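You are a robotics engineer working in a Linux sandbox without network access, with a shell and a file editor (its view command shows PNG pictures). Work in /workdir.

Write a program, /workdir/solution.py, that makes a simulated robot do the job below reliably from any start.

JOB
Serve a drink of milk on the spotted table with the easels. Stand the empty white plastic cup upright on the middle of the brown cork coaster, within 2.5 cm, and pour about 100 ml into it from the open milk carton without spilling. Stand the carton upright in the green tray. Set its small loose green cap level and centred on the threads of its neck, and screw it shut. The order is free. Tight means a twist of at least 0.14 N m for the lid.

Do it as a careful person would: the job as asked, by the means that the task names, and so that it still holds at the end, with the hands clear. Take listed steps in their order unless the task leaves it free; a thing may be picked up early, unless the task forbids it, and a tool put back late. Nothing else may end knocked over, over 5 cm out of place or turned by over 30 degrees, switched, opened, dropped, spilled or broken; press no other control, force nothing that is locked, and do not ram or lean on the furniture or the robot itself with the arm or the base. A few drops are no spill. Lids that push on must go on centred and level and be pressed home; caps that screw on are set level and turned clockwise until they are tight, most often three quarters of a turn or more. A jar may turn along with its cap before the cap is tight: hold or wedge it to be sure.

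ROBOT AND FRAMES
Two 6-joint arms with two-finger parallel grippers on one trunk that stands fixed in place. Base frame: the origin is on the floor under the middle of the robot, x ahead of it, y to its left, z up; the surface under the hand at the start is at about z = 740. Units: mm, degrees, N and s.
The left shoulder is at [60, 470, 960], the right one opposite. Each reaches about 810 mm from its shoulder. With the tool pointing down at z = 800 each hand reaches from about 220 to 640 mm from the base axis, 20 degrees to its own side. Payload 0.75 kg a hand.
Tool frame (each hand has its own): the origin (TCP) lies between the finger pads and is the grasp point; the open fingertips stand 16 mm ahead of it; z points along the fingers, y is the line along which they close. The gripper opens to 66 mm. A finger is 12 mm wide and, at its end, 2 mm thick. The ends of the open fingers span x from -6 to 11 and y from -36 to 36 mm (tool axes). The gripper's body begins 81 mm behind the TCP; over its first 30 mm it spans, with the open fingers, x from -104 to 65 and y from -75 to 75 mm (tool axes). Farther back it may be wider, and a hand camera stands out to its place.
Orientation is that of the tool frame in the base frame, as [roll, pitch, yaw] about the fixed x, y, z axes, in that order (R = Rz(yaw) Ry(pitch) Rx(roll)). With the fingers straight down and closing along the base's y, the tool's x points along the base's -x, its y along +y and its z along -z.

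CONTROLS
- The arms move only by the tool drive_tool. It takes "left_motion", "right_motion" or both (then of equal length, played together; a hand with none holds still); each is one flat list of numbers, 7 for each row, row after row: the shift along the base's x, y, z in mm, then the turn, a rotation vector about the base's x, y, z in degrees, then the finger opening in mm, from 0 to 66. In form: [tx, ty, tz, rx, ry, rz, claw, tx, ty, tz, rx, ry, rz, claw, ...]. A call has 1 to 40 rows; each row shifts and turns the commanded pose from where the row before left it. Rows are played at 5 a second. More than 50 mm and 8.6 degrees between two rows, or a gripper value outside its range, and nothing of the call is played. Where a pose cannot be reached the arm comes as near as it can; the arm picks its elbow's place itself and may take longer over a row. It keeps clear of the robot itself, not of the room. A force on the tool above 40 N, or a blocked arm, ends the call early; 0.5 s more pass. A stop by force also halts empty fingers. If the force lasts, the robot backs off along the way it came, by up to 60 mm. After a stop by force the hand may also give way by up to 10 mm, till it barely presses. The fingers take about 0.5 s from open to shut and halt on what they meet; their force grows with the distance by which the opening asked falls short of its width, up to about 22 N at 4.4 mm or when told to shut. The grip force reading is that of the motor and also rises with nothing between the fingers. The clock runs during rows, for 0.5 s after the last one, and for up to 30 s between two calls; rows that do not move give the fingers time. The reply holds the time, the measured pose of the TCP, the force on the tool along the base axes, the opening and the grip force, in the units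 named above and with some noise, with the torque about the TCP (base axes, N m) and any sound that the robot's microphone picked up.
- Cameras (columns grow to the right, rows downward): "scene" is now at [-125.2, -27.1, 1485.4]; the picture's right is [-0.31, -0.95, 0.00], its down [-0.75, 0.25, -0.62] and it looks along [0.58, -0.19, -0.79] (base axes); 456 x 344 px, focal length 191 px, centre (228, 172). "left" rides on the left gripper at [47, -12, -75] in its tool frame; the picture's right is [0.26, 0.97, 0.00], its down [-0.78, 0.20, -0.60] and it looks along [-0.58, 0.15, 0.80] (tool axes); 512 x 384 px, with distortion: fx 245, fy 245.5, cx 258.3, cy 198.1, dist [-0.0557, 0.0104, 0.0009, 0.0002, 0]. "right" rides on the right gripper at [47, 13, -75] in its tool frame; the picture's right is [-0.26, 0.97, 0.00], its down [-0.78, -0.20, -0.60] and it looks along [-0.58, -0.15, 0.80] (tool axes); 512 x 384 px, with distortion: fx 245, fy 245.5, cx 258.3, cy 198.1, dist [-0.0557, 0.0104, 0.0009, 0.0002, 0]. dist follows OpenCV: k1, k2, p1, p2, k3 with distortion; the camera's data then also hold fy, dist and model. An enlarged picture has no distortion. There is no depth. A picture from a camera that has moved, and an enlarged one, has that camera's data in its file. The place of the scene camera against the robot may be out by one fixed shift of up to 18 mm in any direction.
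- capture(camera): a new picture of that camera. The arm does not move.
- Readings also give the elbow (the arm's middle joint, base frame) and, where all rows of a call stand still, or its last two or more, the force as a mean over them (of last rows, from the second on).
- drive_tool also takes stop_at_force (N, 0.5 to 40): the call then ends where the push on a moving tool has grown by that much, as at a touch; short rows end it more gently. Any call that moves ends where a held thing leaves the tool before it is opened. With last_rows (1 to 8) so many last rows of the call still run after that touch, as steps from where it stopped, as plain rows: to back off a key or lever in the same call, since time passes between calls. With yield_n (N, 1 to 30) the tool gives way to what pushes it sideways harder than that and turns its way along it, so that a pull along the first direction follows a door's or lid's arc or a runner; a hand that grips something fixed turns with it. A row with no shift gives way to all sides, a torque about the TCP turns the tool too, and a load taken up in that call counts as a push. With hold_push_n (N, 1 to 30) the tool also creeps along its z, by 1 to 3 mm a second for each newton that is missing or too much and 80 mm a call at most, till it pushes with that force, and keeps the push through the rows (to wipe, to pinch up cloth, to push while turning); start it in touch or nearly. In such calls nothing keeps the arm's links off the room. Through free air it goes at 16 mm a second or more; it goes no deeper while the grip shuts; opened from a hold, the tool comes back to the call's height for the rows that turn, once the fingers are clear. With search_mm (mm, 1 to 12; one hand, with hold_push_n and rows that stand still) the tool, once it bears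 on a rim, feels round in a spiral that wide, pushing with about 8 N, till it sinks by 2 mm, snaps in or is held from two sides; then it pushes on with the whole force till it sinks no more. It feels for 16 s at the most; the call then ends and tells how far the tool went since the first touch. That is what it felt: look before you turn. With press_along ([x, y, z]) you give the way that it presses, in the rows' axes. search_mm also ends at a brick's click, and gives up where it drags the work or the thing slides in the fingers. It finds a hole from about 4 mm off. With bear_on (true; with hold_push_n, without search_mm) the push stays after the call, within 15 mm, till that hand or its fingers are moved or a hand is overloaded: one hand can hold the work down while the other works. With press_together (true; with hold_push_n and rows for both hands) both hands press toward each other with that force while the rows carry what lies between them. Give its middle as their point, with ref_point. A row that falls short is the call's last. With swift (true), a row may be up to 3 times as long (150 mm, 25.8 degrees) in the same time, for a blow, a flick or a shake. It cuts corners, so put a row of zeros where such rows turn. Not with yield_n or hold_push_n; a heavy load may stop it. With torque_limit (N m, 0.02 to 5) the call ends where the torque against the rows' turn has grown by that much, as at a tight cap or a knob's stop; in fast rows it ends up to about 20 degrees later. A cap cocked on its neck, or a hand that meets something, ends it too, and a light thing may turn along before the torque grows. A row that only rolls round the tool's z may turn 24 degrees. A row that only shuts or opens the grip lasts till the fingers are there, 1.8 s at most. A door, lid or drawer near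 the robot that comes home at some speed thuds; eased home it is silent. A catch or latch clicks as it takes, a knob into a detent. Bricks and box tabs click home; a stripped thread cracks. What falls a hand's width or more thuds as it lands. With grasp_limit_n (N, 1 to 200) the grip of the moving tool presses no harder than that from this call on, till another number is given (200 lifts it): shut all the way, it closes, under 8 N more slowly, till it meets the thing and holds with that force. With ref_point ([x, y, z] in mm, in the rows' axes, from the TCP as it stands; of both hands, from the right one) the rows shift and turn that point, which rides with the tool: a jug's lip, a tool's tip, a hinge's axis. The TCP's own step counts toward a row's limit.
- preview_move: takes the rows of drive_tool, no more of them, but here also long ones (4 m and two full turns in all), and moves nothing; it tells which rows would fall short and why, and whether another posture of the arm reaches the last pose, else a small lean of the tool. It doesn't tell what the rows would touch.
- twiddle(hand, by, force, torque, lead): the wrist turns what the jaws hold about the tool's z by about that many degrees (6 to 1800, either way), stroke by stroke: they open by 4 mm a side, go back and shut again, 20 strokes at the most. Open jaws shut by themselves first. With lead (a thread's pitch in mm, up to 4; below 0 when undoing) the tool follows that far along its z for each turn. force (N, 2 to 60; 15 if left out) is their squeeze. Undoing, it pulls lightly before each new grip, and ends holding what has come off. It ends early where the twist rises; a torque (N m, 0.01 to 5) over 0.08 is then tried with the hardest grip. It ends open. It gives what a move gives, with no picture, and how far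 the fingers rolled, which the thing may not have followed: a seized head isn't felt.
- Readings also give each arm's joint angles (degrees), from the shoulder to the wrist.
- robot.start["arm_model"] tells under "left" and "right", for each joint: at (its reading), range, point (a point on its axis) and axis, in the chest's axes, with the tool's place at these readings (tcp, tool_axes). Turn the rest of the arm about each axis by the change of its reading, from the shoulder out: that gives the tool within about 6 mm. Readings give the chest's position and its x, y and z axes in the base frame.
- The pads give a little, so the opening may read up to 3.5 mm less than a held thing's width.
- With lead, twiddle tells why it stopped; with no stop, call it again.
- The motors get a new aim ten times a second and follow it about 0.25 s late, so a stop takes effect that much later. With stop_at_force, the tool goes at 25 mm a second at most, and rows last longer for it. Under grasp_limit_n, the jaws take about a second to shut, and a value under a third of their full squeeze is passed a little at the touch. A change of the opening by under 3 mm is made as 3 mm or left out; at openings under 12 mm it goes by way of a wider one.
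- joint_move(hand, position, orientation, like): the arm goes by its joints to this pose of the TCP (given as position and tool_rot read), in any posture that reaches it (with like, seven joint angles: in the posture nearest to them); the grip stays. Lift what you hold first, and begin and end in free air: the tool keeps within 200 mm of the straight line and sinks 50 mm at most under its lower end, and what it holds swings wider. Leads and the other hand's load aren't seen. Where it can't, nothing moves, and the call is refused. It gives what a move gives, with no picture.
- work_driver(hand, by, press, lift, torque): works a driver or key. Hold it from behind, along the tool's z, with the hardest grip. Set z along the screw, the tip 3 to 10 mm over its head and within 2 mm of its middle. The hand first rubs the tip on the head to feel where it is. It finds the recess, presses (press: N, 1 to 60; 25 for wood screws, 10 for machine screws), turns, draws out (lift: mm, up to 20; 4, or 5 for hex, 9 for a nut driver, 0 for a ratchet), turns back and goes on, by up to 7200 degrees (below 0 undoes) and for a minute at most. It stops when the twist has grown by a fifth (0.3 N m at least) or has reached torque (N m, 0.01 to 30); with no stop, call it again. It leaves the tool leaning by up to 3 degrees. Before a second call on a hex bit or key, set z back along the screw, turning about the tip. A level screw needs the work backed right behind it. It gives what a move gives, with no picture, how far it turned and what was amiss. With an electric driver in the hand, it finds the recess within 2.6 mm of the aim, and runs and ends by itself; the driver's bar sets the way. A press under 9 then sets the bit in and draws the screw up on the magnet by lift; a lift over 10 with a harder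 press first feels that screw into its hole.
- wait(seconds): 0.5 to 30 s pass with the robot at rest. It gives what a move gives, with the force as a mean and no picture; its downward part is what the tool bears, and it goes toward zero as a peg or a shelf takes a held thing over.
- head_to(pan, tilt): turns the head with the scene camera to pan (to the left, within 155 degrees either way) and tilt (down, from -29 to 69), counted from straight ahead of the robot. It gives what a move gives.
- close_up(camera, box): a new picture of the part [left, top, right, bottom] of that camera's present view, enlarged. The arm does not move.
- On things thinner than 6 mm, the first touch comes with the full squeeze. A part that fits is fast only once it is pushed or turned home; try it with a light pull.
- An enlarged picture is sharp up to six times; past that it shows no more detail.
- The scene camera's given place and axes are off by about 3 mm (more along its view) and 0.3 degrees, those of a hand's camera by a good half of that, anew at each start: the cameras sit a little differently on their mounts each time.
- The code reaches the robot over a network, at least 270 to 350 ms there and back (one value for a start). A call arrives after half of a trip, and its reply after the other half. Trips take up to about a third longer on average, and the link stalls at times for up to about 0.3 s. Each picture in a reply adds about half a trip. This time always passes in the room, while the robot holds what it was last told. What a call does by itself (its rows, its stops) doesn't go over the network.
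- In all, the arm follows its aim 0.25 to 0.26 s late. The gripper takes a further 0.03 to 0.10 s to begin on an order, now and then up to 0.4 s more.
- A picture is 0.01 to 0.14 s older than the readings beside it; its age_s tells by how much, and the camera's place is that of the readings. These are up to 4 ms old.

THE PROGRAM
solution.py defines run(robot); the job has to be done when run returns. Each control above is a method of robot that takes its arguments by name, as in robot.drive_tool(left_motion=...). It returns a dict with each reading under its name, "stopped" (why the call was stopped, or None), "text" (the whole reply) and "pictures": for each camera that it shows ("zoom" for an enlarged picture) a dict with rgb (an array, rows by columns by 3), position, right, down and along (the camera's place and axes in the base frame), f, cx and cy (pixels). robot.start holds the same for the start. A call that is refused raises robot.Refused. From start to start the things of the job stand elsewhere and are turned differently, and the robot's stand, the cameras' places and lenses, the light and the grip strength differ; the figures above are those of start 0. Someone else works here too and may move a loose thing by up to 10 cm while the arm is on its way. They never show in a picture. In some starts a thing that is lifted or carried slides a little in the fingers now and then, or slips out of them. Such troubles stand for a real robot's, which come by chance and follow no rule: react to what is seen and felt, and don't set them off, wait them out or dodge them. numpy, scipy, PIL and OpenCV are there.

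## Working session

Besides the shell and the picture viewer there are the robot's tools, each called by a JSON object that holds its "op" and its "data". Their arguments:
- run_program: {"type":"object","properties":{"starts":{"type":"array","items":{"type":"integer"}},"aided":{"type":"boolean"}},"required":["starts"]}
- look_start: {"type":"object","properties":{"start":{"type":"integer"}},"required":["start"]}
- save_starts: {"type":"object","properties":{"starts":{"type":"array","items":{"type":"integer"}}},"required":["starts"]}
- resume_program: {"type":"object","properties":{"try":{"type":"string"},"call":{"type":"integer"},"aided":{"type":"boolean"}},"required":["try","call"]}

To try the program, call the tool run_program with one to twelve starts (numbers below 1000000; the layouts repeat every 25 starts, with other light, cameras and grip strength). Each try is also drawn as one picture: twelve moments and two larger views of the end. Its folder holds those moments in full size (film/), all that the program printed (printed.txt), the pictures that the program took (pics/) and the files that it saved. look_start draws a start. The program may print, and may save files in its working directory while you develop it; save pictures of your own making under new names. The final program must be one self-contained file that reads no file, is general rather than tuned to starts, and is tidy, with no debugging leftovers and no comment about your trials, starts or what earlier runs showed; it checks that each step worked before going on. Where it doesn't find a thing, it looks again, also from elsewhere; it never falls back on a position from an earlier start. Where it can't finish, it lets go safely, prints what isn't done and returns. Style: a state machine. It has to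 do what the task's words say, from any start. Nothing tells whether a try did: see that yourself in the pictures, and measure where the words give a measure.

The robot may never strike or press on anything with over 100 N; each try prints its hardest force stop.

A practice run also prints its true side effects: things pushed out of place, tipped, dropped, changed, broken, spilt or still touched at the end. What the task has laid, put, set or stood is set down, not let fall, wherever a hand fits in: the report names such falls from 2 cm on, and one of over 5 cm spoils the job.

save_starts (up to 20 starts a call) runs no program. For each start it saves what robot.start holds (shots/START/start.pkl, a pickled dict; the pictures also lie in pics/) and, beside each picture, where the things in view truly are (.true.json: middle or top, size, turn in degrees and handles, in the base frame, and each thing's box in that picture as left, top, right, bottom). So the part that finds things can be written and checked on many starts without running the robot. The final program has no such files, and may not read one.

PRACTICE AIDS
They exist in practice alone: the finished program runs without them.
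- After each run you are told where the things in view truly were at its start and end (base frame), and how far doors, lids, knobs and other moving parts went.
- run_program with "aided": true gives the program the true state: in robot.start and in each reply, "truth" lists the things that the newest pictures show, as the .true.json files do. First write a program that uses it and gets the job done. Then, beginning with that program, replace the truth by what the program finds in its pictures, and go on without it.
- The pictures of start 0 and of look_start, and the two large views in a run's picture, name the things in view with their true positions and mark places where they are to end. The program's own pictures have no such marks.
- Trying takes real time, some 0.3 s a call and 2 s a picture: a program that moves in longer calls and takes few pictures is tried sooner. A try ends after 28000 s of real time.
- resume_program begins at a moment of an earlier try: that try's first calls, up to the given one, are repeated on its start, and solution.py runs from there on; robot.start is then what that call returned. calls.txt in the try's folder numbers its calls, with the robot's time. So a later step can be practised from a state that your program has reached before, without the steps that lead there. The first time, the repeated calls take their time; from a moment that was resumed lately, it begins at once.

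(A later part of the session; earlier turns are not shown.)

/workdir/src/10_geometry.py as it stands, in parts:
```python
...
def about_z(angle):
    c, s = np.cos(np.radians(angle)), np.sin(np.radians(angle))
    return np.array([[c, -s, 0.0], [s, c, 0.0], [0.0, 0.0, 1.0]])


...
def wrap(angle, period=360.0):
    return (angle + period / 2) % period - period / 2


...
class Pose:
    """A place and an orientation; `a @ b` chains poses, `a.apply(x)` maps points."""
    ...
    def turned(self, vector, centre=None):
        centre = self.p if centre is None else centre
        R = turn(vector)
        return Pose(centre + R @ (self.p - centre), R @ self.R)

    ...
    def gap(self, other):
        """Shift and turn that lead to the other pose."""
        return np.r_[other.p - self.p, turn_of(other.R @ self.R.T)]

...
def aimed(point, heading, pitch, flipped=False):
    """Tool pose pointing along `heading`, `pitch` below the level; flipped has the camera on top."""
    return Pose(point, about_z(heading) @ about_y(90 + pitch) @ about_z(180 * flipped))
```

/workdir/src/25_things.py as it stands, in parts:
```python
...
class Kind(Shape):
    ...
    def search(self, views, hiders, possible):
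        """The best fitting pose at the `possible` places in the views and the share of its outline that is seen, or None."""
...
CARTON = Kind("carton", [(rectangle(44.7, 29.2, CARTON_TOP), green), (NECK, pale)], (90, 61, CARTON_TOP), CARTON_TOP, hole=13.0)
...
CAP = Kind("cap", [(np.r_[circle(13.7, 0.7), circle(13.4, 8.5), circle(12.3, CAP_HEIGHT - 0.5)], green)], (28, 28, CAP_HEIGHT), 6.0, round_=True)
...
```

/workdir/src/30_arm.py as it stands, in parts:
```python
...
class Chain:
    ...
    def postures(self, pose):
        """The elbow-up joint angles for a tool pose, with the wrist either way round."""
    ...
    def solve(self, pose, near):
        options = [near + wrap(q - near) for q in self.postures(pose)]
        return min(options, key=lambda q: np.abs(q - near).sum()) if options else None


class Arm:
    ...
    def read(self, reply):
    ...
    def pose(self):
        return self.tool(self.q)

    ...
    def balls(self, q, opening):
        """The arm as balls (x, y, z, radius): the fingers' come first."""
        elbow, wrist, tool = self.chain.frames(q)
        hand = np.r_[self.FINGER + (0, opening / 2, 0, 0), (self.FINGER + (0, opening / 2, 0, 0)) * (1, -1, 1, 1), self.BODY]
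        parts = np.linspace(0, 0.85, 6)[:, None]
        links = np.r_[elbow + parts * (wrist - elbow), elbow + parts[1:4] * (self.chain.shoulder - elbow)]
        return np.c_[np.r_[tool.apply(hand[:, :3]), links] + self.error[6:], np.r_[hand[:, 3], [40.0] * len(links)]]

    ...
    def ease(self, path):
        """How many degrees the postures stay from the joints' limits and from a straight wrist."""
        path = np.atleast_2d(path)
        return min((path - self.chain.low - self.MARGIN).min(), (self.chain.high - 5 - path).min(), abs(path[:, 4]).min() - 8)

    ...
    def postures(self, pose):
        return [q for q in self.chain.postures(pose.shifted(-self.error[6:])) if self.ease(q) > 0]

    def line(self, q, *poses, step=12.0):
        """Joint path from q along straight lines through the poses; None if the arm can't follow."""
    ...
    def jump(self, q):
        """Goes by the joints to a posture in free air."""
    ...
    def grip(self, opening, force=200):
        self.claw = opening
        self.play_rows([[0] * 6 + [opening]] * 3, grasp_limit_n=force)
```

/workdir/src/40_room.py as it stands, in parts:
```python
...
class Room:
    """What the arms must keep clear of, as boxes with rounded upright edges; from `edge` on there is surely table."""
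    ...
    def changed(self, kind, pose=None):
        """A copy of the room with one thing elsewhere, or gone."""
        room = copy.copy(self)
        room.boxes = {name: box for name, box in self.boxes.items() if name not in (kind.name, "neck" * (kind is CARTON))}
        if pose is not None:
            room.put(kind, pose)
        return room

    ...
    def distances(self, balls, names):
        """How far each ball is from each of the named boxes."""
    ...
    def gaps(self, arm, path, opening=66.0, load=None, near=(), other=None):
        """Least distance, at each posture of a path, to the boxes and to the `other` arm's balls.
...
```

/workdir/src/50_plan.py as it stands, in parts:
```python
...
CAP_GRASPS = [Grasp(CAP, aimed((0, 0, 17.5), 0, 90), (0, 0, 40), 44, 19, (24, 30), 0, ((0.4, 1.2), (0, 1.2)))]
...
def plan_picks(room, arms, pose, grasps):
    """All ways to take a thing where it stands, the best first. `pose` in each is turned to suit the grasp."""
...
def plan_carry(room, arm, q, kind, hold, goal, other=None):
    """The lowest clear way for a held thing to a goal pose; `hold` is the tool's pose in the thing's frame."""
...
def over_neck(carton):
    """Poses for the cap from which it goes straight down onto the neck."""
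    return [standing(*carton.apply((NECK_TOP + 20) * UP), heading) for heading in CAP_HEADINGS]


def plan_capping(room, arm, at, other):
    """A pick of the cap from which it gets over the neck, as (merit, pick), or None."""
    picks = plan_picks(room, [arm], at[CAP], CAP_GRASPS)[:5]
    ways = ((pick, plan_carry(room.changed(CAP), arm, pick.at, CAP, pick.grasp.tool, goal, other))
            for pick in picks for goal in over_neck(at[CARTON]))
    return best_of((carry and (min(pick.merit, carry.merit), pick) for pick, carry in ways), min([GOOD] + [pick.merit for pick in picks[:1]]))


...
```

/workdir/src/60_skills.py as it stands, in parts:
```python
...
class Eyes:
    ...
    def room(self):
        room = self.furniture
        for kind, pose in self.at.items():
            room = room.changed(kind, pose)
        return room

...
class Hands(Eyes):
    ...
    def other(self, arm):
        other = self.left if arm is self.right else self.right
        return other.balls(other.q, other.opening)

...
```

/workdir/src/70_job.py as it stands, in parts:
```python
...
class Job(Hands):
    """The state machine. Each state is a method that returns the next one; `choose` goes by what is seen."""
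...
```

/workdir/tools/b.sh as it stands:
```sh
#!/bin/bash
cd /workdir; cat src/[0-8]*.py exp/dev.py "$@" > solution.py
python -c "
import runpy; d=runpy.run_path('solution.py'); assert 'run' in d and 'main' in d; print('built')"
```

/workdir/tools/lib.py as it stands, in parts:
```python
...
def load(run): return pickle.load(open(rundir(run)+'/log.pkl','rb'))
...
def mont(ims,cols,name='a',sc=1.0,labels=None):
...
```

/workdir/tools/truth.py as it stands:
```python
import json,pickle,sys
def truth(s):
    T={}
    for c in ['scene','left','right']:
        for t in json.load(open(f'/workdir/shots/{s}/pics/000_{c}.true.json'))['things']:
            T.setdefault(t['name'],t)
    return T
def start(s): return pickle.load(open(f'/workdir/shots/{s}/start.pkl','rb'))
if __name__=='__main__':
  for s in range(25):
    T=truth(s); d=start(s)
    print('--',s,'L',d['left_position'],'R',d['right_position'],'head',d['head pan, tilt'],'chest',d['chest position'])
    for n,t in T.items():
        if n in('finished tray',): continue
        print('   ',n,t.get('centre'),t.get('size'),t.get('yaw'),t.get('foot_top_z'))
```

```bash
cd /workdir && grep -n "take_cap" runs/039_start14/debug.txt | head; awk '/== take_cap/{f=1} f{print; n++} n>60{exit}' runs/039_start14/debug.txt | cut -c1-220
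```

```text
350:[203 332] == take_cap cpu 43
389:[240 401] == take_cap cpu 55
432:[288 505] == take_cap cpu 63
452:[307 527] == take_cap cpu 69
472:[326 548] == take_cap cpu 73
492:[345 570] == take_cap cpu 78
512:[364 591] == take_cap cpu 84
532:[383 613] == take_cap cpu 89
[203 332] == take_cap cpu 43
[204 332]   fit CAP confirm sh 1.00 d [ 0. -0. -0.  0. -0.  0.] mid [265.9 217.3 745.5] 0 0 true ([250.0, 220.0, 745.0], 180.0, 0)
[204 332]   pick left CAP_GRASPS[0] yaw -120 merit 6 [ 52.8  21.3 129.2  -0.   29.6 -67.4]
[207 348]   sight left True [ 2.7  0.8  0.7 -0.1  0.3  0.4]
[208 348]   fit CAP confirm sh 1.00 d [-0.  0. -0.  0. -0.  0.] mid [265.9 217.3 745.5] 0 0 true ([250.0, 220.0, 745.0], 180.0, 0)
[210 352]   sight left True [-0.1  0.8 -0.1  0.1  0.3  0.1]
[210 352]   fit CAP aim sh 1.00 d [-0.  -0.4 -0.  -0.   0.   0. ] mid [265.9 216.9 745.5] -120 0 true ([250.0, 220.0, 745.0], 180.0, 0)
[211 355]   go l [265.9 216.9 773.5] gap [-0.4  0.1 -0.4 -0.1  0.   0. ] calls 1 open 44.1 F [ 3.5 -5.4 -2.2]
[212 355]   sight left False [-0.4  0.4 -0.  -0.   0.3 -0. ]
[212 355]   fit CAP aim sh 1.00 d [-0.3 -0.1 -0.  -0.   0.  -0. ] mid [265.5 216.8 745.5] -120 0 true ([250.0, 220.0, 745.0], 180.0, 0)
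[219 364]   go l [265.5 216.8 757.5] gap [ 0.3 -1.8 -6.4 -0.3 -0.4  0.2] calls 7 open 44.1 F [1.  0.1 5. ]
[220 366]   grip l (0, 19) 26.1 17.6 moved [-0.3  0.8 -0.4]
[220 366] == seat_cap cpu 50
[220 366]   carry merit 9  [array([265. , 219.4, 913.5]), array([418.8, 191.7, 952.3]), array([303.6,  86.1, 991. ])] q [ 53.6  20.1 129.5   0.4  30.8 -67.1] burden 7.1
[224 378]   go l [265.  219.4 913.5] gap [ 2.4 -3.3 -1.9 -1.1 -0.8  0. ] calls 4 open 26.1 F [-1.   3.2 -0.5]
[225 378]   sight left True [-1.5 -0.3 -0.2  0.   0.2 -0.1]
[225 378]   fit CAP g sh 0.59 d [-1.4  0.9 -0.2 -0.  -0.   0. ] mid [259.9 221.  896.9] -120 2 true ([244.0, 224.0, 897.0], -180.0, 2)
[225 378]   fit CAP g sh 0.48 d [-2.  -0.3  2.  -0.  -0.  -0. ] mid [259.2 219.9 893. ] -120 2 true ([244.0, 224.0, 897.0], -180.0, 2)
[225 378]   fit CAP g sh 0.42 d [-2.9 -2.2  3.1  0.  -0.  -0. ] mid [258.1 218.2 887.2] -120 2 true ([244.0, 224.0, 897.0], -180.0, 2)
[225 378]   fit CAP g sh 0.35 d [-3.9 -4.4  3.4  0.  -0.  -0. ] mid [257.1 216.1 880.5] -120 2 true ([244.0, 224.0, 897.0], -180.0, 2)
[225 378]   fit CAP g sh 0.29 d [-5.  -7.1  3.9  0.  -0.  -0. ] mid [255.7 213.6 872. ] -120 2 true ([244.0, 224.0, 897.0], -180.0, 2)
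[225 378]   LOAD cap slide 6.0 SLID tilt 2 [261.3 220.1 897.1] ([244.0, 224.0, 897.0], -180.0, 2)
[226 384]   go l [265.  219.4 772.5] gap [  9.8 -12.8  -1.5  -1.7  -1.3   0. ] calls 1 open 26.1 F [ 0.8  0.6 -3.3]
[227 386]   go l [255.2 232.2 758.6] gap [ 4.9 -4.9 -5.7 -0.9 -0.7  0.1] calls 1 open 26.1 F [ 2.5 -2.6 17.7]
[228 388]   relax [-3.2  4.1  0.8  1.4  0.6  0.1]
[228 388]   set [-19.1  23.3   1.5] ([230.0, 245.0, 747.0], -180.0, 5)
[229 389]   grip l (44,) 44.1 0.1 moved [-0.5  0.6 -0.3]
[230 392]   go l [249.1 238.2 805. ] gap [ 1.1 -1.6 -5.3 -0.9 -0.1  0. ] calls 1 open 44.1 F [ 2.2 -0.9 -2.8]
[230 392] !! TROUBLE the cap did not come up with the hand
[230 392] == recover cpu 52
[232 395] == survey cpu 52
[233 401]   in_sight cup 0.11
[235 401]   search cup (array([ 351. , -106.4,  740. ]), np.float64(0.31))
[236 401]   fit CUP confirm sh 0.32 d [-0.2  0.1 -0.   0.   0.  -0.5] mid [ 350.8 -106.3  781.5] 1 0 true ([306.0, -219.0, 786.0], 147.0, 0)
[236 401]   in_sight tray 0.48
[237 401]   fit TRAY confirm sh 0.52 d [ 0.  -0.4  0.  -0.   0.   0. ] mid [338.8  86.8 752.5] 0 0 true ([291.0, 90.0, 752.0], -90.0, 0)
[237 401]   in_sight coaster 0.18
[239 401]   search coaster None
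[240 401]   fit CAP confirm sh 0.78 d [-0.2  1.8 -0.   0.  -0.  -0. ] mid [246.3 241.9 745.5] -120 0 true ([231.0, 244.0, 745.0], -180.0, 0)
[240 401] == take_cap cpu 55
[241 401]   fit CAP confirm sh 0.78 d [-0.  0. -0.  0. -0. -0.] mid [246.3 241.9 745.5] -120 0 true ([231.0, 244.0, 745.0], -180.0, 0)
[241 401]   pick left CAP_GRASPS[0] yaw 180 merit 8 [  54.1   18.   136.1   -0.    25.8 -126.3]
[243 416]   sight left True [-0.5  0.5 -0.   0.1  0.3  0. ]
[244 416]   fit CAP confirm sh 0.98 d [ 0.  0. -0.  0. -0. -0.] mid [246.3 241.9 745.5] -120 0 true ([231.0, 244.0, 745.0], -180.0, 0)
[246 421]   sight left False [-0.4  0.7  0.1  0.2  0.2 -0. ]
[246 421]   fit CAP aim sh 0.98 d [-0.6 -0.7  0.   0.   0.  -0. ] mid [245.7 241.2 745.5] 180 0 true ([231.0, 244.0, 745.0], -180.0, 0)
[253 435]   go l [245.7 241.2 773.5] gap [ 3.  -3.9 -4.8 -0.9 -0.7 -0. ] calls 7 open 44.1 F [ 0.9 -1.3 -5.4]
[254 435]   sight left False [-0.4  0.5  0.   0.3  0.2 -0. ]
[254 435]   fit CAP aim sh 0.95 d [-0.2 -0.3 -0.  -0.   0.   0. ] mid [245.5 240.9 745.5] 180 0 true ([231.0, 244.0, 745.0], -180.0, 0)
[261 448]   go l [245.5 240.9 757.5] gap [ 2.9 -4.  -4.2 -1.  -0.7 -0.3] calls 7 open 44.1 F [ 2.4 -3.7 -9.9]
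[262 448]    TRUTH MOVED lid [231.0, 244.0, 745.0] -> [231.0, 249.0, 746.0] -180.0 0
[262 450]   grip l (0, 19) 26.1 17.2 moved [0.1 0.2 0.3]
[262 450] == seat_cap cpu 58
[262 450]   carry merit 11  [array([242.7, 245.1, 990. ]), array([274.9, 164.4, 990. ]), array([307.1,  83.8, 990. ])] q [  54.4   17.1  136.1   -0.4   28.  -125.2] burden 6.4
[266 462]   go l [242.7 245.1 990. ] gap [ 4.  -4.4 -0.2 -1.4 -1.4  0.4] calls 4 open 26.1 F [-2.5  4.5 -2.4]
[267 462]   sight left True [-1.1 -0.2 -0.2  0.1  0.2 -0.1]
[267 462]   fit CAP g sh 0.98 d [ 1.   4.3  0.9 -0.   0.   0. ] mid [240.8 249.9 974.2] 179 2 true ([225.0, 252.0, 974.0], 180.0, 2)
[267 462]   LEARN [-0.9 -4.4  0.8] [-0.  0. -0.]
[267 462]   LOAD cap slide 3.7 SLID tilt 2 [240.8 249.9 974.2] ([225.0, 252.0, 974.0], 180.0, 2)
[268 469]   go l [241.8 240.7 770.2] gap [ 14.8 -19.5  -5.8  -2.3  -1.6  -0.2] calls 1 open 26.1 F [-4.9  4.5 -5.3]
[269 472]   go l [227.  260.2 756.3] gap [ 3.3 -6.5 -6.4 -0.9 -0.8 -0. ] calls 1 open 26.1 F [ 0.6 -1.8 11. ]
```

```bash
cd /workdir && cat tools/lib.py tools/pl.py; ls shots | head -40; ls runs | tail -20
```

```text
import glob,pickle,sys,time,json
for _f in sorted(glob.glob('/workdir/src/[0-8]*.py')): exec(compile(open(_f).read(),_f,'exec'))
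np.set_printoptions(precision=2,suppress=True,linewidth=200)
def rundir(run): return sorted(glob.glob(f"/workdir/runs/{run}*"))[0]
def load(run): return pickle.load(open(rundir(run)+'/log.pkl','rb'))
def pics(L):
    out=[]
    for i,e in enumerate(L):
        if e[0]=='start':
            for c,p in e[1]['pictures'].items(): out.append((i,'start',c,p,e[1]))
        elif e[0]!='cmd':
            for c,p in e[3].get('pictures',{}).items(): out.append((i,e[1],c if c!='zoom' else 'zoom_'+e[2]['camera'],p,e[4] or e[3]))
    return out
def mont(ims,cols,name='a',sc=1.0,labels=None):
    ims=[cv2.resize(np.clip(i,0,255).astype('u1')[...,::-1] if i.ndim==3 else cv2.cvtColor(np.clip(i,0,255).astype('u1'),cv2.COLOR_GRAY2BGR),None,fx=sc,fy=sc,interpolation=cv2.INTER_AREA if sc<1 else cv2.INTER_CUBIC) for i in ims]
    h=max(i.shape[0] for i in ims);w=max(i.shape[1] for i in ims); rows=(len(ims)+cols-1)//cols
    M=np.zeros((rows*h,cols*w,3),np.uint8)
    for k,i in enumerate(ims):
        i=i.copy()
        if labels: cv2.putText(i,str(labels[k]),(3,14),0,0.5,(0,0,255),1)
        M[k//cols*h:k//cols*h+i.shape[0],k%cols*w:k%cols*w+i.shape[1]]=i
    cv2.imwrite(f'/workdir/view/{name}.png',M)
exec(open('/workdir/tools/lib.py').read())
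sys.path.insert(0,'/workdir/tools'); from truth import truth,start
NAMES=dict(carton='long life milk carton',cup='plastic cup',coaster='cork coaster back',tray='finished work tray',cap='lid')
import os
class Rb: pass
L0=load('015'); SC=View([p for p in pics(L0) if p[2]=='scene'][1][3])
def setup(s):
    r=Rb(); r.start=start(s); T=truth(s); L,R=Arm(r,'left'),Arm(r,'right'); at={}
    for k in (CARTON,CUP,TRAY,COASTER,CAP):
        t=T[NAMES[k.name]]; at[k]=standing(*t['centre'][:2],740,t['yaw']+90*(k is TRAY))
    room=Room(np.zeros(3))
    for k in at: room.put(k,at[k])
    d=at[CAP].p[:2]-[300,170]; room.put_easel(0,455+d[0],-60+d[1],420+d[1]); room.put_easel(1,425+d[0],-810+d[1],-330+d[1])
    return L,R,room,at
def ds(p): return f'{p.arm.side[0]} g{[G.index(p.grasp) for G in (TOP_GRASPS,SIDE_GRASPS,RIM_GRASPS,CAP_GRASPS) if p.grasp in G][0]} y{p.pose.yaw:.0f} m{p.merit:.0f}'
def gname(g): return [n+str(G.index(g)) for n,G in zip('TSRC',(TOP_GRASPS,SIDE_GRASPS,RIM_GRASPS,CAP_GRASPS)) if g in G][0]
def ds(p): return f'{p.arm.side[0]}{gname(p.grasp)} y{p.pose.yaw:.0f} m{p.merit:.0f} q2={p.at[2]:.0f}'
if __name__=='__main__':
  for s in map(int,sys.argv[1:]) if len(sys.argv)>1 else range(25):
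    L,R,room,at=setup(s); t0=time.time(); cup=at[COASTER].at_height(744); txt=''
    def cupmove(): return plan_move(room,plan_picks(room,[R,L],at[CUP],RIM_GRASPS),lambda p:[standing(*cup.p,p.yaw+a) for a in (0,-40,40)])
    for i in range(3):
        m=cupmove(); sv=plan_serving(room,R,[at[CARTON]],cup,SC)
        txt+=f' [cup {m and (round(m[0]),ds(m[1]))} serve {sv and (round(sv[0]),ds(sv[1]))}]'
        if m and sv and min(m[0],sv[0])>GOOD-4*i: break
        mv=plan_staging(room,[R,L],at,cup,SC)
        if not mv: txt+=' NO STAGING'; break
        c=plan_carry(room.changed(CARTON),mv[1].arm,mv[1].at,CARTON,mv[1].grasp.tool,mv[2])
        at[CARTON]=mv[2]; room=room.changed(CARTON,mv[2])
        txt+=f' stage {mv[0]:.0f} {ds(mv[1])} {"SLIDE" if c.slide else ""} -> {(mv[2].p-at[TRAY].p).round()}'
    if sv:
        p=sv[1]; room=room.changed(CUP,cup).changed(CARTON); at[CUP]=cup; hold=p.grasp.tool
        w=plan_way_to_pour(room,R,p.at,hold,cup,plan_pours(room,R,hold,cup,SC)); R.read_q=w[1].ready; R.load=Load(p.grasp,hold,None)
        txt+=f' pour h{w[1].heading} s{w[1].side} m{w[1].merit:.0f}+{w[1].bonus:.1f} c{w[2].merit:.0f} {"SLIDE" if w[2].slide else ""}'
        L.read_q=L.postures(aimed(Hands.PARKING['left'],0,90))[0]; t1=time.time()
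        pickle.dump(({k.name:v for k,v in at.items()},room,R.read_q,SIDE_GRASPS.index(p.grasp),w[1]),open(f'/tmp/stand_{s}.pkl','wb'))
        b=plan_standing(room,[R,L],at,R.q,p.grasp,hold) if not os.environ.get('NOSTAND') else None
        txt+=f' stand {b and (round(b[0]),(b[2].p-at[TRAY].p)[:2].round(),round(b[2].yaw),round(b[1].end[2]))} {time.time()-t1:.0f}s'
    print(s,txt,f'{time.time()-t0:.0f}s',flush=True)
0
1
10
11
12
13
14
15
16
17
18
19
2
20
21
22
23
24
3
4
5
6
7
8
9
029_start8
030_start1
031_start8
032_start8
033_start1
033_start10
033_start15
033_start4
033_start5
033_start7
034_start1
035_start10
036_start4
038_start10
039_start11
039_start13
039_start14
039_start20
039_start23
039_start6
```

```bash
cd /workdir && cat > /tmp/x.py <<'E'
exec(open('/workdir/tools/lib.py').read())
L=[e for e in load('039_start14') if e[0]!='cmd']
for n in list(range(211,221)):
    e=L[n]
    if e[0]=='drive_tool':
        r=e[3]; rows=np.array(e[2].get('left_motion',[0]*7)).reshape(-1,7)
        print(n,rows[:,:6].sum(0),r['left_position'],r['left_joint angles'],r['left_ft_force'],r['left_ft_torque'])
print(L[215][3]['text'])
E
python /tmp/x.py; python - <<'E'
import sys; sys.path.insert(0,'/workdir/tools')
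from truth import truth
for s in range(25):
    T=truth(s); print(s,T['lid']['centre'][:2],T['finished work tray']['centre'][:2],T['long life milk carton']['centre'][:2],T['plastic cup']['centre'][:2],T['cork coaster back']['centre'][:2])
E
```

```text
211 [ -0.4   -1.77 -24.3   -0.1    0.06  -0.11] [247.3, 212.2, 774.5] [54.5, 18.3, 0.0, 128.9, -1.5, 31.3, -68.5] [3.5, -5.4, -2.2] [0.32, 0.21, -0.04]
213 [ -0.52  -0.32 -16.32  -0.05   0.08  -0.02] [247.2, 213.0, 765.4] [54.2, 19.9, 0.0, 128.9, -1.0, 29.9, -69.3] [2.9, -2.8, 6.5] [0.3, 0.23, 0.08]
214 [ 0.02 -1.02 -5.76 -0.27 -0.24  0.11] [247.0, 213.2, 765.2] [54.2, 19.9, 0.0, 129.0, -1.0, 29.8, -69.3] [2.4, -2.3, 5.7] [0.29, 0.24, 0.06]
215 [-0.01 -0.99 -5.61 -0.24 -0.2   0.2 ] [246.9, 213.4, 765.0] [54.2, 19.9, 0.0, 129.0, -1.0, 29.8, -69.3] [1.9, -1.3, 6.0] [0.25, 0.24, 0.02]
216 [-2.64  2.86 -5.77  0.85  0.53  0.22] [246.8, 213.6, 764.8] [54.2, 19.9, 0.0, 129.0, -1.0, 29.8, -69.3] [1.9, -1.7, 5.2] [0.2, 0.24, 0.01]
217 [-0.99  0.44 -1.03  0.2   0.06  0.21] [246.7, 213.7, 764.6] [54.2, 19.9, 0.0, 129.1, -1.0, 29.8, -69.3] [1.8, -1.3, 5.0] [0.22, 0.19, 0.0]
218 [-0.35 -0.44  0.05  0.02 -0.07  0.21] [246.5, 213.9, 764.5] [54.2, 20.0, 0.0, 129.1, -1.0, 29.8, -69.3] [1.3, -0.2, 5.3] [0.19, 0.18, 0.01]
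219 [-0.67  0.05 -0.14  0.07 -0.03  0.21] [246.4, 214.0, 764.4] [54.2, 20.0, 0.0, 129.1, -1.1, 29.8, -69.3] [1.0, 0.1, 5.0] [0.16, 0.17, 0.0]
220 [0. 0. 0. 0. 0. 0.] [246.2, 214.8, 764.3] [54.1, 20.0, 0.0, 129.3, -0.9, 29.6, -69.4] [-1.1, 1.8, 5.2] [-0.05, -0.17, -0.04]
t: 359.5
left_position: [246.9, 213.4, 765.0]
left_tool_rot: [178.6, 0.0, 55.6]
left_ft_force: [1.9, -1.3, 6.0]
left_ft_torque: [0.25, 0.24, 0.02]
left_opening: 44.1
left_grip_force: 0.0
left_joint angles: [54.2, 19.9, 0.0, 129.0, -1.0, 29.8, -69.3]
left_elbow: [151.9, 341.8, 1222.0]
left hand out of reach, approached as far as the arm can: row 1 (row 1: the arm would meet the robot's body; short by 14.0 mm and 1.0 degrees)
right_position: [295.8, 78.9, 845.9]
right_tool_rot: [-178.6, 70.4, -120.3]
right_ft_force: [-0.2, 1.2, -1.9]
right_ft_torque: [0.09, 0.02, -0.03]
right_opening: 60.5
right_grip_force: 25.1
right_joint angles: [70.7, 39.1, 0.0, 104.8, 20.6, -35.6, -13.3]
right_elbow: [138.0, -248.0, 1155.1]
left joints allow a turn about the tool's z of: [100.0, -240.0]
chest position: [0.1, -0.2, 959.9]
chest axes: [[1.0, 0.0, 0.0], [0.0, 1.0, 0.0], [0.0, 0.0, 1.0]]
head pan, tilt: [-0.1, 49.9]
0 [300.0, 170.0] [340.0, 40.0] [414.0, -154.0] [535.0, -242.0] [247.0, -226.0]
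1 [350.0, 270.0] [390.0, 140.0] [326.0, -18.0] [508.0, -62.0] [399.0, -140.0]
2 [300.0, 220.0] [340.0, 90.0] [323.0, -52.0] [406.0, -167.0] [261.0, -182.0]
3 [350.0, 170.0] [336.0, 45.0] [296.0, -140.0] [519.0, -115.0] [404.0, -236.0]
4 [350.0, 320.0] [390.0, 190.0] [384.0, 17.0] [526.0, -126.0] [415.0, -107.0]
5 [250.0, 170.0] [290.0, 40.0] [324.0, -129.0] [478.0, -186.0] [253.0, -240.0]
6 [300.0, 170.0] [340.0, 40.0] [272.0, -140.0] [469.0, -230.0] [360.0, -270.0]
7 [300.0, 170.0] [340.0, 40.0] [301.0, -107.0] [435.0, -205.0] [316.0, -247.0]
8 [400.0, 220.0] [440.0, 90.0] [431.0, -77.0] [598.0, -187.0] [377.0, -200.0]
9 [400.0, 270.0] [440.0, 140.0] [355.0, -45.0] [598.0, -145.0] [446.0, -158.0]
10 [300.0, 270.0] [340.0, 140.0] [323.0, -31.0] [537.0, -93.0] [388.0, -150.0]
11 [350.0, 170.0] [390.0, 40.0] [303.0, -174.0] [542.0, -144.0] [410.0, -270.0]
12 [400.0, 320.0] [440.0, 190.0] [508.0, 23.0] [596.0, -101.0] [428.0, -88.0]
13 [300.0, 170.0] [340.0, 40.0] [487.0, -122.0] [573.0, -285.0] [316.0, -196.0]
14 [250.0, 220.0] [290.0, 90.0] [246.0, -93.0] [369.0, -89.0] [310.0, -220.0]
15 [450.0, 270.0] [508.0, 149.0] [574.0, -33.0] [620.0, -177.0] [515.0, -148.0]
16 [400.0, 320.0] [440.0, 190.0] [439.0, 49.0] [560.0, -124.0] [409.0, -72.0]
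17 [300.0, 270.0] [340.0, 140.0] [405.0, -24.0] [513.0, -115.0] [352.0, -135.0]
18 [300.0, 220.0] [340.0, 90.0] [435.0, -70.0] [518.0, -189.0] [297.0, -186.0]
19 [350.0, 220.0] [390.0, 90.0] [342.0, -70.0] [569.0, -134.0] [395.0, -209.0]
20 [300.0, 170.0] [340.0, 40.0] [394.0, -112.0] [511.0, -161.0] [444.0, -270.0]
21 [300.0, 170.0] [340.0, 40.0] [310.0, -151.0] [523.0, -204.0] [299.0, -258.0]
22 [300.0, 170.0] [340.0, 40.0] [266.0, -157.0] [525.0, -258.0] [419.0, -217.0]
23 [350.0, 270.0] [390.0, 140.0] [515.0, -13.0] [548.0, -175.0] [354.0, -143.0]
24 [250.0, 220.0] [290.0, 90.0] [349.0, -96.0] [469.0, -243.0] [320.0, -200.0]
```

```bash
cd /workdir && cat > /tmp/y.py <<'E'
exec(open('/workdir/tools/lib.py').read())
L=load('039_start14'); n=0; out=[]
for e in L:
    if e[0] in('cmd','start'): continue
    n+=1
    if 205<=n<=226 and e[3].get('pictures'):
        for c,p in e[3]['pictures'].items(): out.append((n,p['rgb']))
mont([cv2.resize(o[1],(512,384)) for o in out],3,labels=[o[0] for o in out])
E
python /tmp/y.py; ls runs/039_start14 | head -40
```

```text
calls.txt
cp_11_stage_carton.pkl
cp_191_stand_carton.pkl
cp_203_take_cap.pkl
cp_21_set_carton.pkl
cp_220_seat_cap.pkl
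cp_230_recover.pkl
cp_232_survey.pkl
cp_240_take_cap.pkl
cp_262_seat_cap.pkl
cp_272_recover.pkl
cp_274_survey.pkl
cp_288_take_cap.pkl
cp_292_recover.pkl
cp_294_survey.pkl
cp_307_take_cap.pkl
cp_30_let_go.pkl
cp_311_recover.pkl
cp_313_survey.pkl
cp_326_take_cap.pkl
cp_330_recover.pkl
cp_332_survey.pkl
cp_33_survey.pkl
cp_345_take_cap.pkl
cp_349_recover.pkl
cp_351_survey.pkl
cp_364_take_cap.pkl
cp_368_recover.pkl
cp_370_survey.pkl
cp_383_take_cap.pkl
cp_387_recover.pkl
cp_389_survey.pkl
cp_402_wind_up.pkl
cp_40_take_cup.pkl
cp_49_set_cup.pkl
cp_60_let_go.pkl
cp_63_survey.pkl
cp_69_take_carton.pkl
cp_85_pour.pkl
debug.txt
```

View /workdir/view/a.png

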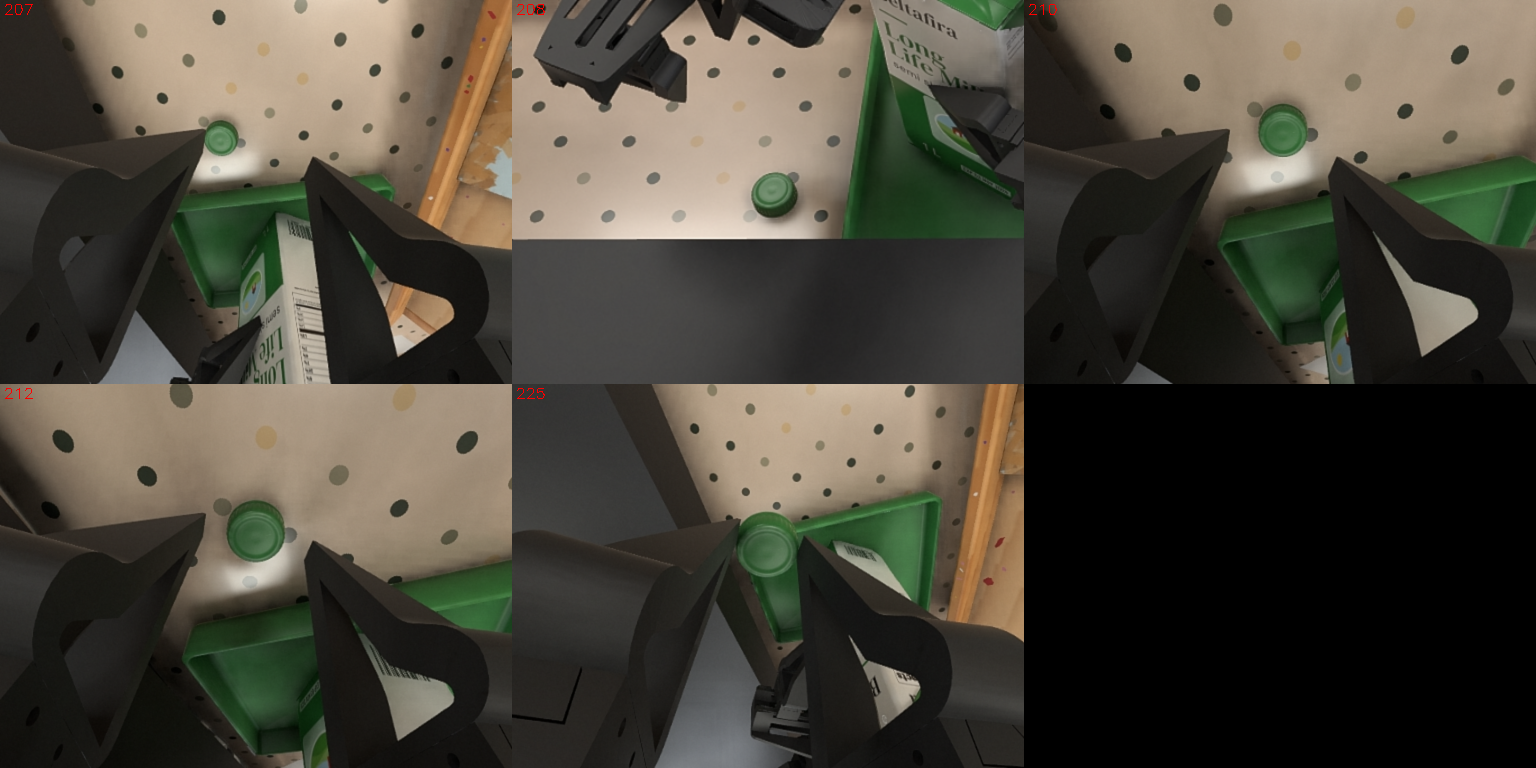

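```bash
cd /workdir && cat > /tmp/x.py <<'E'
exec(open('/workdir/tools/lib.py').read())
import os,re
L=[e for e in load('039_start14') if e[0]!='cmd']
print(L[215][3].keys())
for n in list(range(211,228)):
    e=L[n]
    if e[0]=='drive_tool':
        print(n,[l for l in e[3]['text'].splitlines() if 'out of reach' in l])
from collections import Counter
C=Counter()
for d in sorted(glob.glob('/workdir/runs/0[23]*')):
    if not os.path.exists(d+'/log.pkl'): continue
    try: L=[e for e in pickle.load(open(d+'/log.pkl','rb')) if e[0] not in('cmd','start')]
    except Exception as x: continue
    for n,e in enumerate(L):
        for l in e[3].get('text','').splitlines():
            if not re.match(r'(t:|left_|right_|chest|head pan)',l):
                C[re.sub(r'-?[\d.]+','#',l)[:110]]+=1
                if 'out of reach' in l and '039_start14' not in d: print(d[-12:],n+1,e[1],l[:170])
for k,v in C.most_common(40): print(v,k)
E
python /tmp/x.py
```

```text
dict_keys(['stopped', 'text', 't', 'left_position', 'left_tool_rot', 'left_ft_force', 'left_ft_torque', 'left_opening', 'left_grip_force', 'left_joint angles', 'left_elbow', 'left hand out of reach, approached as far as the arm can', 'right_position', 'right_tool_rot', 'right_ft_force', 'right_ft_torque', 'right_opening', 'right_grip_force', 'right_joint angles', 'right_elbow', "left joints allow a turn about the tool's z of", 'chest position', 'chest axes', 'head pan, tilt', 'truth', 'pictures'])
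211 []
213 ["left hand out of reach, approached as far as the arm can: row 4 (row 4: the arm would meet the robot's body; short by 4.0 mm and 0.0 degrees)"]
214 ["left hand out of reach, approached as far as the arm can: row 1 (row 1: the arm would meet the robot's body; short by 14.0 mm and 1.0 degrees)"]
215 ["left hand out of reach, approached as far as the arm can: row 1 (row 1: the arm would meet the robot's body; short by 14.0 mm and 1.0 degrees)"]
216 ["left hand out of reach, approached as far as the arm can: row 1 (row 1: the arm would meet the robot's body; short by 17.0 mm and 2.0 degrees)"]
217 ["left hand out of reach, approached as far as the arm can: row 1 (row 1: the arm would meet the robot's body; short by 11.0 mm and 2.0 degrees)"]
218 ["left hand out of reach, approached as far as the arm can: row 1 (row 1: the arm would meet the robot's body; short by 7.0 mm and 1.0 degrees)"]
219 ["left hand out of reach, approached as far as the arm can: row 1 (row 1: the arm would meet the robot's body; short by 7.0 mm and 1.0 degrees)"]
220 []
221 []
222 []
223 []
224 []
226 []
227 []
s/021_start0 26 shot left hand out of reach, approached as far as the arm can: row 2 (row 2: joint 6 at its end (1 is at the shoulder); short by 1.0 mm and 4.0 degrees)
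s/021_start0 28 shot left hand out of reach, approached as far as the arm can: row 1 (row 1: joint 6 at its end (1 is at the shoulder); short by 1.0 mm and 4.0 degrees)
s/022_start0 74 take_cup right hand out of reach, approached as far as the arm can: row 17 (row 17: the arm can't take that pose from this posture; short by 23.0 mm and 5.0 degrees)
2464 right joints allow a turn about the tool's z of: [#, #]
2417 # times; it has an f, cx and cy of its own
1126 left joints allow a turn about the tool's z of: [#, #]
785 taken
669 stops so far: #, the hardest at # N
14 stopped in row # (left hand): the force on the tool passed its limit at # N (the readings are from after the s
9 stopped in row # (right hand): the force on the tool passed its limit at # N (the readings are from after the 
7 left hand out of reach, approached as far as the arm can: row # (row #: the arm would meet the robot's body; s
2 left hand out of reach, approached as far as the arm can: row # (row #: joint # at its end (# is at the should
1 stopped in row # (right hand): the held thing left the tool; the commanded pose is now the measured one
1 right hand out of reach, approached as far as the arm can: row # (row #: the arm can't take that pose from thi
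1 stopped in row # (left hand): the held thing left the tool; the commanded pose is now the measured one
```

```bash
cd /workdir && cat > exp/keep.py <<'E'

def main(robot):
    job=robot.job=Job(robot); arm=job.left
    arm.jump(arm.chain.solve(aimed((300,220,1000),0,90),arm.q))
    arm.grip(44)
    first=True
    for z in (757,765):
      for tilt in (0,6):
        if tilt and z>757: continue
        out=[]
        for yaw in range(-180,180,20):
            goal=aimed((300,220,z),yaw,90).turned([0,tilt,0])
            q=arm.chain.solve(goal,arm.read_q); q=[q for q in arm.chain.postures(goal) if q[4]>0][0]
            d=q[5]-arm.chain.solve(aimed((300,220,z),0,90),arm.read_q)[5]
            if not arm.chain.low[5]+3<q[5]<arm.chain.high[5]-3: continue
            a=arm.command; mid=aimed((300,220,z),0,90)
            rows=[[*a.gap(mid),44]]+[[0,0,0,0,0,d*np.sign(-1)*1.0/2*(-1 if False else 1),44]]*0
            sgn=1 if abs(wrap(d-yaw))<1 else -1
            rows+=[[0,0,0,0,0,sgn*d/2,44]]*2+[[0,0,0,0,tilt,0,44]]+[[-2.5,0,0,0,0,0,44]]*36
            r=robot.preview_move(left_motion=[float(x) for row in rows for x in row])
            if first: print(r['text'][:900]); first=False
            import re
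            m=re.search(r'row (\d+)',r['text'])
            x=300-2.5*(int(m.group(1))-5) if m else None
            g=None
            if x:
                p=Pose((x,220,z),goal.R); qq=[q for q in arm.chain.postures(p) if q[4]>0][0]
                g=round(Room(np.zeros(3)).distances(arm.balls(qq,44),['platform']).min())
            out.append(f'{yaw}:{x}({g}){"" if not m or "body" in r["text"] else "?"}')
        print(z,tilt,' '.join(out))
E
tools/b.sh exp/keep.py
```

```text
built
```

{"op": "run_program", "data": {"starts": [14], "aided": true}}

```text
start 14: the program ran to its end; ended at 19 s after 53 calls; force stops 0; side effects: none; picture: runs/040_start14/film.png
truly, at the start (base frame, mm): plastic cup middle [369.0, -89.0, 782.0], turned 136.0 degrees; cork coaster back middle [310.0, -220.0, 742.0], turned 180.0 degrees; long life milk carton middle [246.0, -93.0, 842.0], turned 107.0 degrees; finished tray top [290.0, 90.0, 744.0], turned -90.0 degrees; finished work tray middle [290.0, 90.0, 752.0], turned -90.0 degrees; near table easel board middle [523.0, 228.0, 909.0], turned to 56.2 degrees (shut 20.0, open 80.0); flower painting middle [490.0, 278.0, 885.0], turned -90.0 degrees; lid middle [250.0, 220.0, 745.0], turned 180.0 degrees; blank canvas middle [503.0, -532.0, 952.0], turned -90.0 degrees; pencil sketch middle [355.0, -175.0, 740.0], its own corners [[346.0, 6.0, 740.0], [181.0, -123.0, 741.0], [364.0, -357.0, 741.0], [529.0, -228.0, 740.0]], 100% lying open; far table easel board middle [493.0, -522.0, 909.0], turned to 56.2 degrees (shut 20.0, open 80.0); coloured pencil middle [228.0, -299.0, 744.0], turned -160.0 degrees
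truly, at the end (base frame, mm): plastic cup middle [369.0, -89.0, 782.0], turned 136.0 degrees; cork coaster back middle [310.0, -220.0, 742.0], turned 180.0 degrees; long life milk carton middle [246.0, -93.0, 842.0], turned 107.0 degrees; finished tray top [290.0, 90.0, 744.0], turned -90.0 degrees; flower painting middle [490.0, 278.0, 885.0], turned -90.0 degrees; near table easel board middle [523.0, 228.0, 909.0], turned to 56.2 degrees (shut 20.0, open 80.0); lid middle [250.0, 220.0, 745.0], turned 180.0 degrees; finished work tray middle [290.0, 90.0, 752.0], turned -90.0 degrees; blank canvas middle [503.0, -532.0, 952.0], turned -90.0 degrees; pencil sketch middle [355.0, -175.0, 740.0], its own corners [[346.0, 6.0, 740.0], [181.0, -123.0, 741.0], [364.0, -357.0, 741.0], [529.0, -228.0, 740.0]], 100% lying open; far table easel board middle [493.0, -522.0, 909.0], turned to 56.2 degrees (shut 20.0, open 80.0); coloured pencil middle [228.0, -299.0, 744.0], turned -160.0 degrees; near table easel middle [602.0, 228.0, 760.0], turned 180.0 degrees
truly, parts that move: near table easel board turns from 20 (shut) to 80 (open) degrees: 56.2 at the start, 56.2 to 56.2 on the way, 56.2 at the end; far table easel board turns from 20 (shut) to 80 (open) degrees: 56.2 at the start, 56.2 to 56.2 on the way, 56.2 at the end
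every row is in reach
757 0 -180:None(None) -160:220.0(-5) -140:237.5(-3) -120:250.0(-1) -100:252.5(-2) -80:250.0(-4) -60:247.5(-3) -40:235.0(-5) -20:235.0(-7) 0:237.5(-5) 20:230.0(-9) 40:235.0(-5) 60:247.5(-3) 80:252.5(-2) 100:252.5(-2) 120:247.5(-3) 160:217.5(-7)
757 6 -180:305.0(39)? -160:305.0(43)? -140:305.0(55)? -120:232.5(-3) -100:230.0(-6) -80:230.0(-6) -60:230.0(-5) -40:227.5(-1) -20:217.5(-4) 0:222.5(-4) 20:225.0(-3) 40:220.0(-6) 60:230.0(-5) 80:232.5(-5) 100:230.0(-6) 120:230.0(-5) 160:305.0(43)?
765 0 -180:None(None) -160:217.5(-1) -140:227.5(-3) -120:230.0(-4) -100:227.5(-4) -80:227.5(-4) -60:232.5(-4) -40:227.5(-3) -20:230.0(-1) 0:230.0(-1) 20:225.0(-1) 40:227.5(-3) 60:230.0(-4) 80:227.5(-4) 100:227.5(-4) 120:230.0(-4) 160:217.5(-1)
calls 53 t 3.2 cpu 1
```

```bash
cd /workdir && cat > tools/cp.py <<'E'
exec(open('/workdir/tools/lib.py').read())
class _Rb: Refused=RuntimeError
def checkpoint(path):
    class U(pickle.Unpickler):
        def persistent_load(s,k): return _Rb() if k=='ROBOT' else eval(k)
        def find_class(s,m,n): return globals()[n] if n in globals() and m not in ('builtins','collections') and not m.startswith('numpy') else super().find_class(m,n)
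    return U(open(path,'rb')).load()[2]
def limit(room,arm,path,opening,near=()):
    out={}
    for name in room.boxes:
        r=copy.copy(room); r.boxes={name:room.boxes[name]}
        out[name]=r.gaps(arm,path,opening,near=near).min()
    out['ease']=2*arm.ease(path)
    return ' '.join(f'{k}={v:.0f}' for k,v in sorted(out.items(),key=lambda x:x[1])[:3])
E
cat > /tmp/x.py <<'E'
exec(open('/workdir/tools/cp.py').read())
j=checkpoint('/workdir/runs/039_start14/cp_203_take_cap.pkl')
arm=j.left; print(arm.error,j.right.error,j.furniture.boxes['platform'][0].p, j.at[CAP].p,j.at[CARTON].p,j.at[CARTON].yaw)
g=CAP_GRASPS[0]
for yaw in range(0,360,20):
    t=j.at[CAP]@Pose(R=about_z(yaw))
    for q in arm.postures(t@g.before):
        path=arm.line(q,t@g.tool,step=24)
        if path: print(round(t.yaw),q.round(),limit(j.room,arm,path,44,('cap','neck','coaster','table')))
t0=time.time(); print(plan_capping(j.room,arm,j.at,j.other(arm))[0],time.time()-t0)
for p in plan_picks(j.room,[arm],j.at[CAP],CAP_GRASPS)[:5]:
    print(round(p.pose.yaw),round(p.merit),[ (lambda c:c and round(c.merit))(plan_carry(j.room.changed(CAP),arm,p.at,CAP,g.tool,goal,j.other(arm))) for goal in over_neck(j.at[CARTON])])
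E
python /tmp/x.py
```

```text
[-0.86  0.15  0.15  1.18  1.29  1.6  16.99 -3.59  0.2 ] [ 0.26  0.1  -0.44 -1.75 -0.58  1.4   8.55 -2.28 -2.92] [-116.27    2.63  635.  ] [265.9  217.31 740.  ] [305.02  88.31 744.  ] 59.00716972493968
0 [ 53.  14. 129.  -0.  37.  53.] tray 0 1=7 carton=10 platform=14
20 [ 53.  14. 129.  -0.  37.  73.] carton=4 tray 0 1=8 platform=14
40 [ 53.  14. 129.  -0.  37.  93.] carton=4 tray 0 1=13 platform=16
60 [ 53.  14. 129.  -0.  37. 113.] platform=6 carton=16 tray 0 1=21
80 [ 53.  14. 129.  -0.  37. 133.] platform=3 carton=27 tray 0 1=30
100 [ 53.  14. 129.  -0.  37. 153.] platform=3 carton=16 tray -1 0=31
140 [  53.   14.  129.   -0.   37. -167.] ease=5 platform=10 tray 0 1=13
160 [  53.   14.  129.   -0.   37. -147.] tray 0 1=8 platform=8 tray -1 0=11
180 [  53.   14.  129.   -0.   37. -127.] tray 0 1=7 platform=8 carton=10
-160 [  53.   14.  129.   -0.   37. -107.] carton=4 tray 0 1=8 platform=8
-140 [ 53.  14. 129.  -0.  37. -87.] carton=4 platform=10 tray 0 1=13
-120 [ 53.  14. 129.  -0.  37. -67.] platform=6 carton=16 tray 0 1=21
-100 [ 53.  14. 129.  -0.  37. -47.] platform=3 carton=11 tray 0 1=30
-80 [ 53.  14. 129.  -0.  37. -27.] carton=-16 platform=3 neck=11
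-60 [ 53.  14. 129.  -0.  37.  -7.] carton=-25 platform=6 neck=15
-40 [ 53.  14. 129.  -0.  37.  13.] carton=5 tray 0 1=13 tray -1 0=13
-20 [ 53.  14. 129.  -0.  37.  33.] tray 0 1=8 tray -1 0=11 platform=14
5.9288983842625775 4.9212706089019775
-20 8 [2, 2, 2]
160 8 [None, None, None]
180 7 [None, None, None]
0 7 [None, None, None]
-120 6 [6, 6, 6]
```

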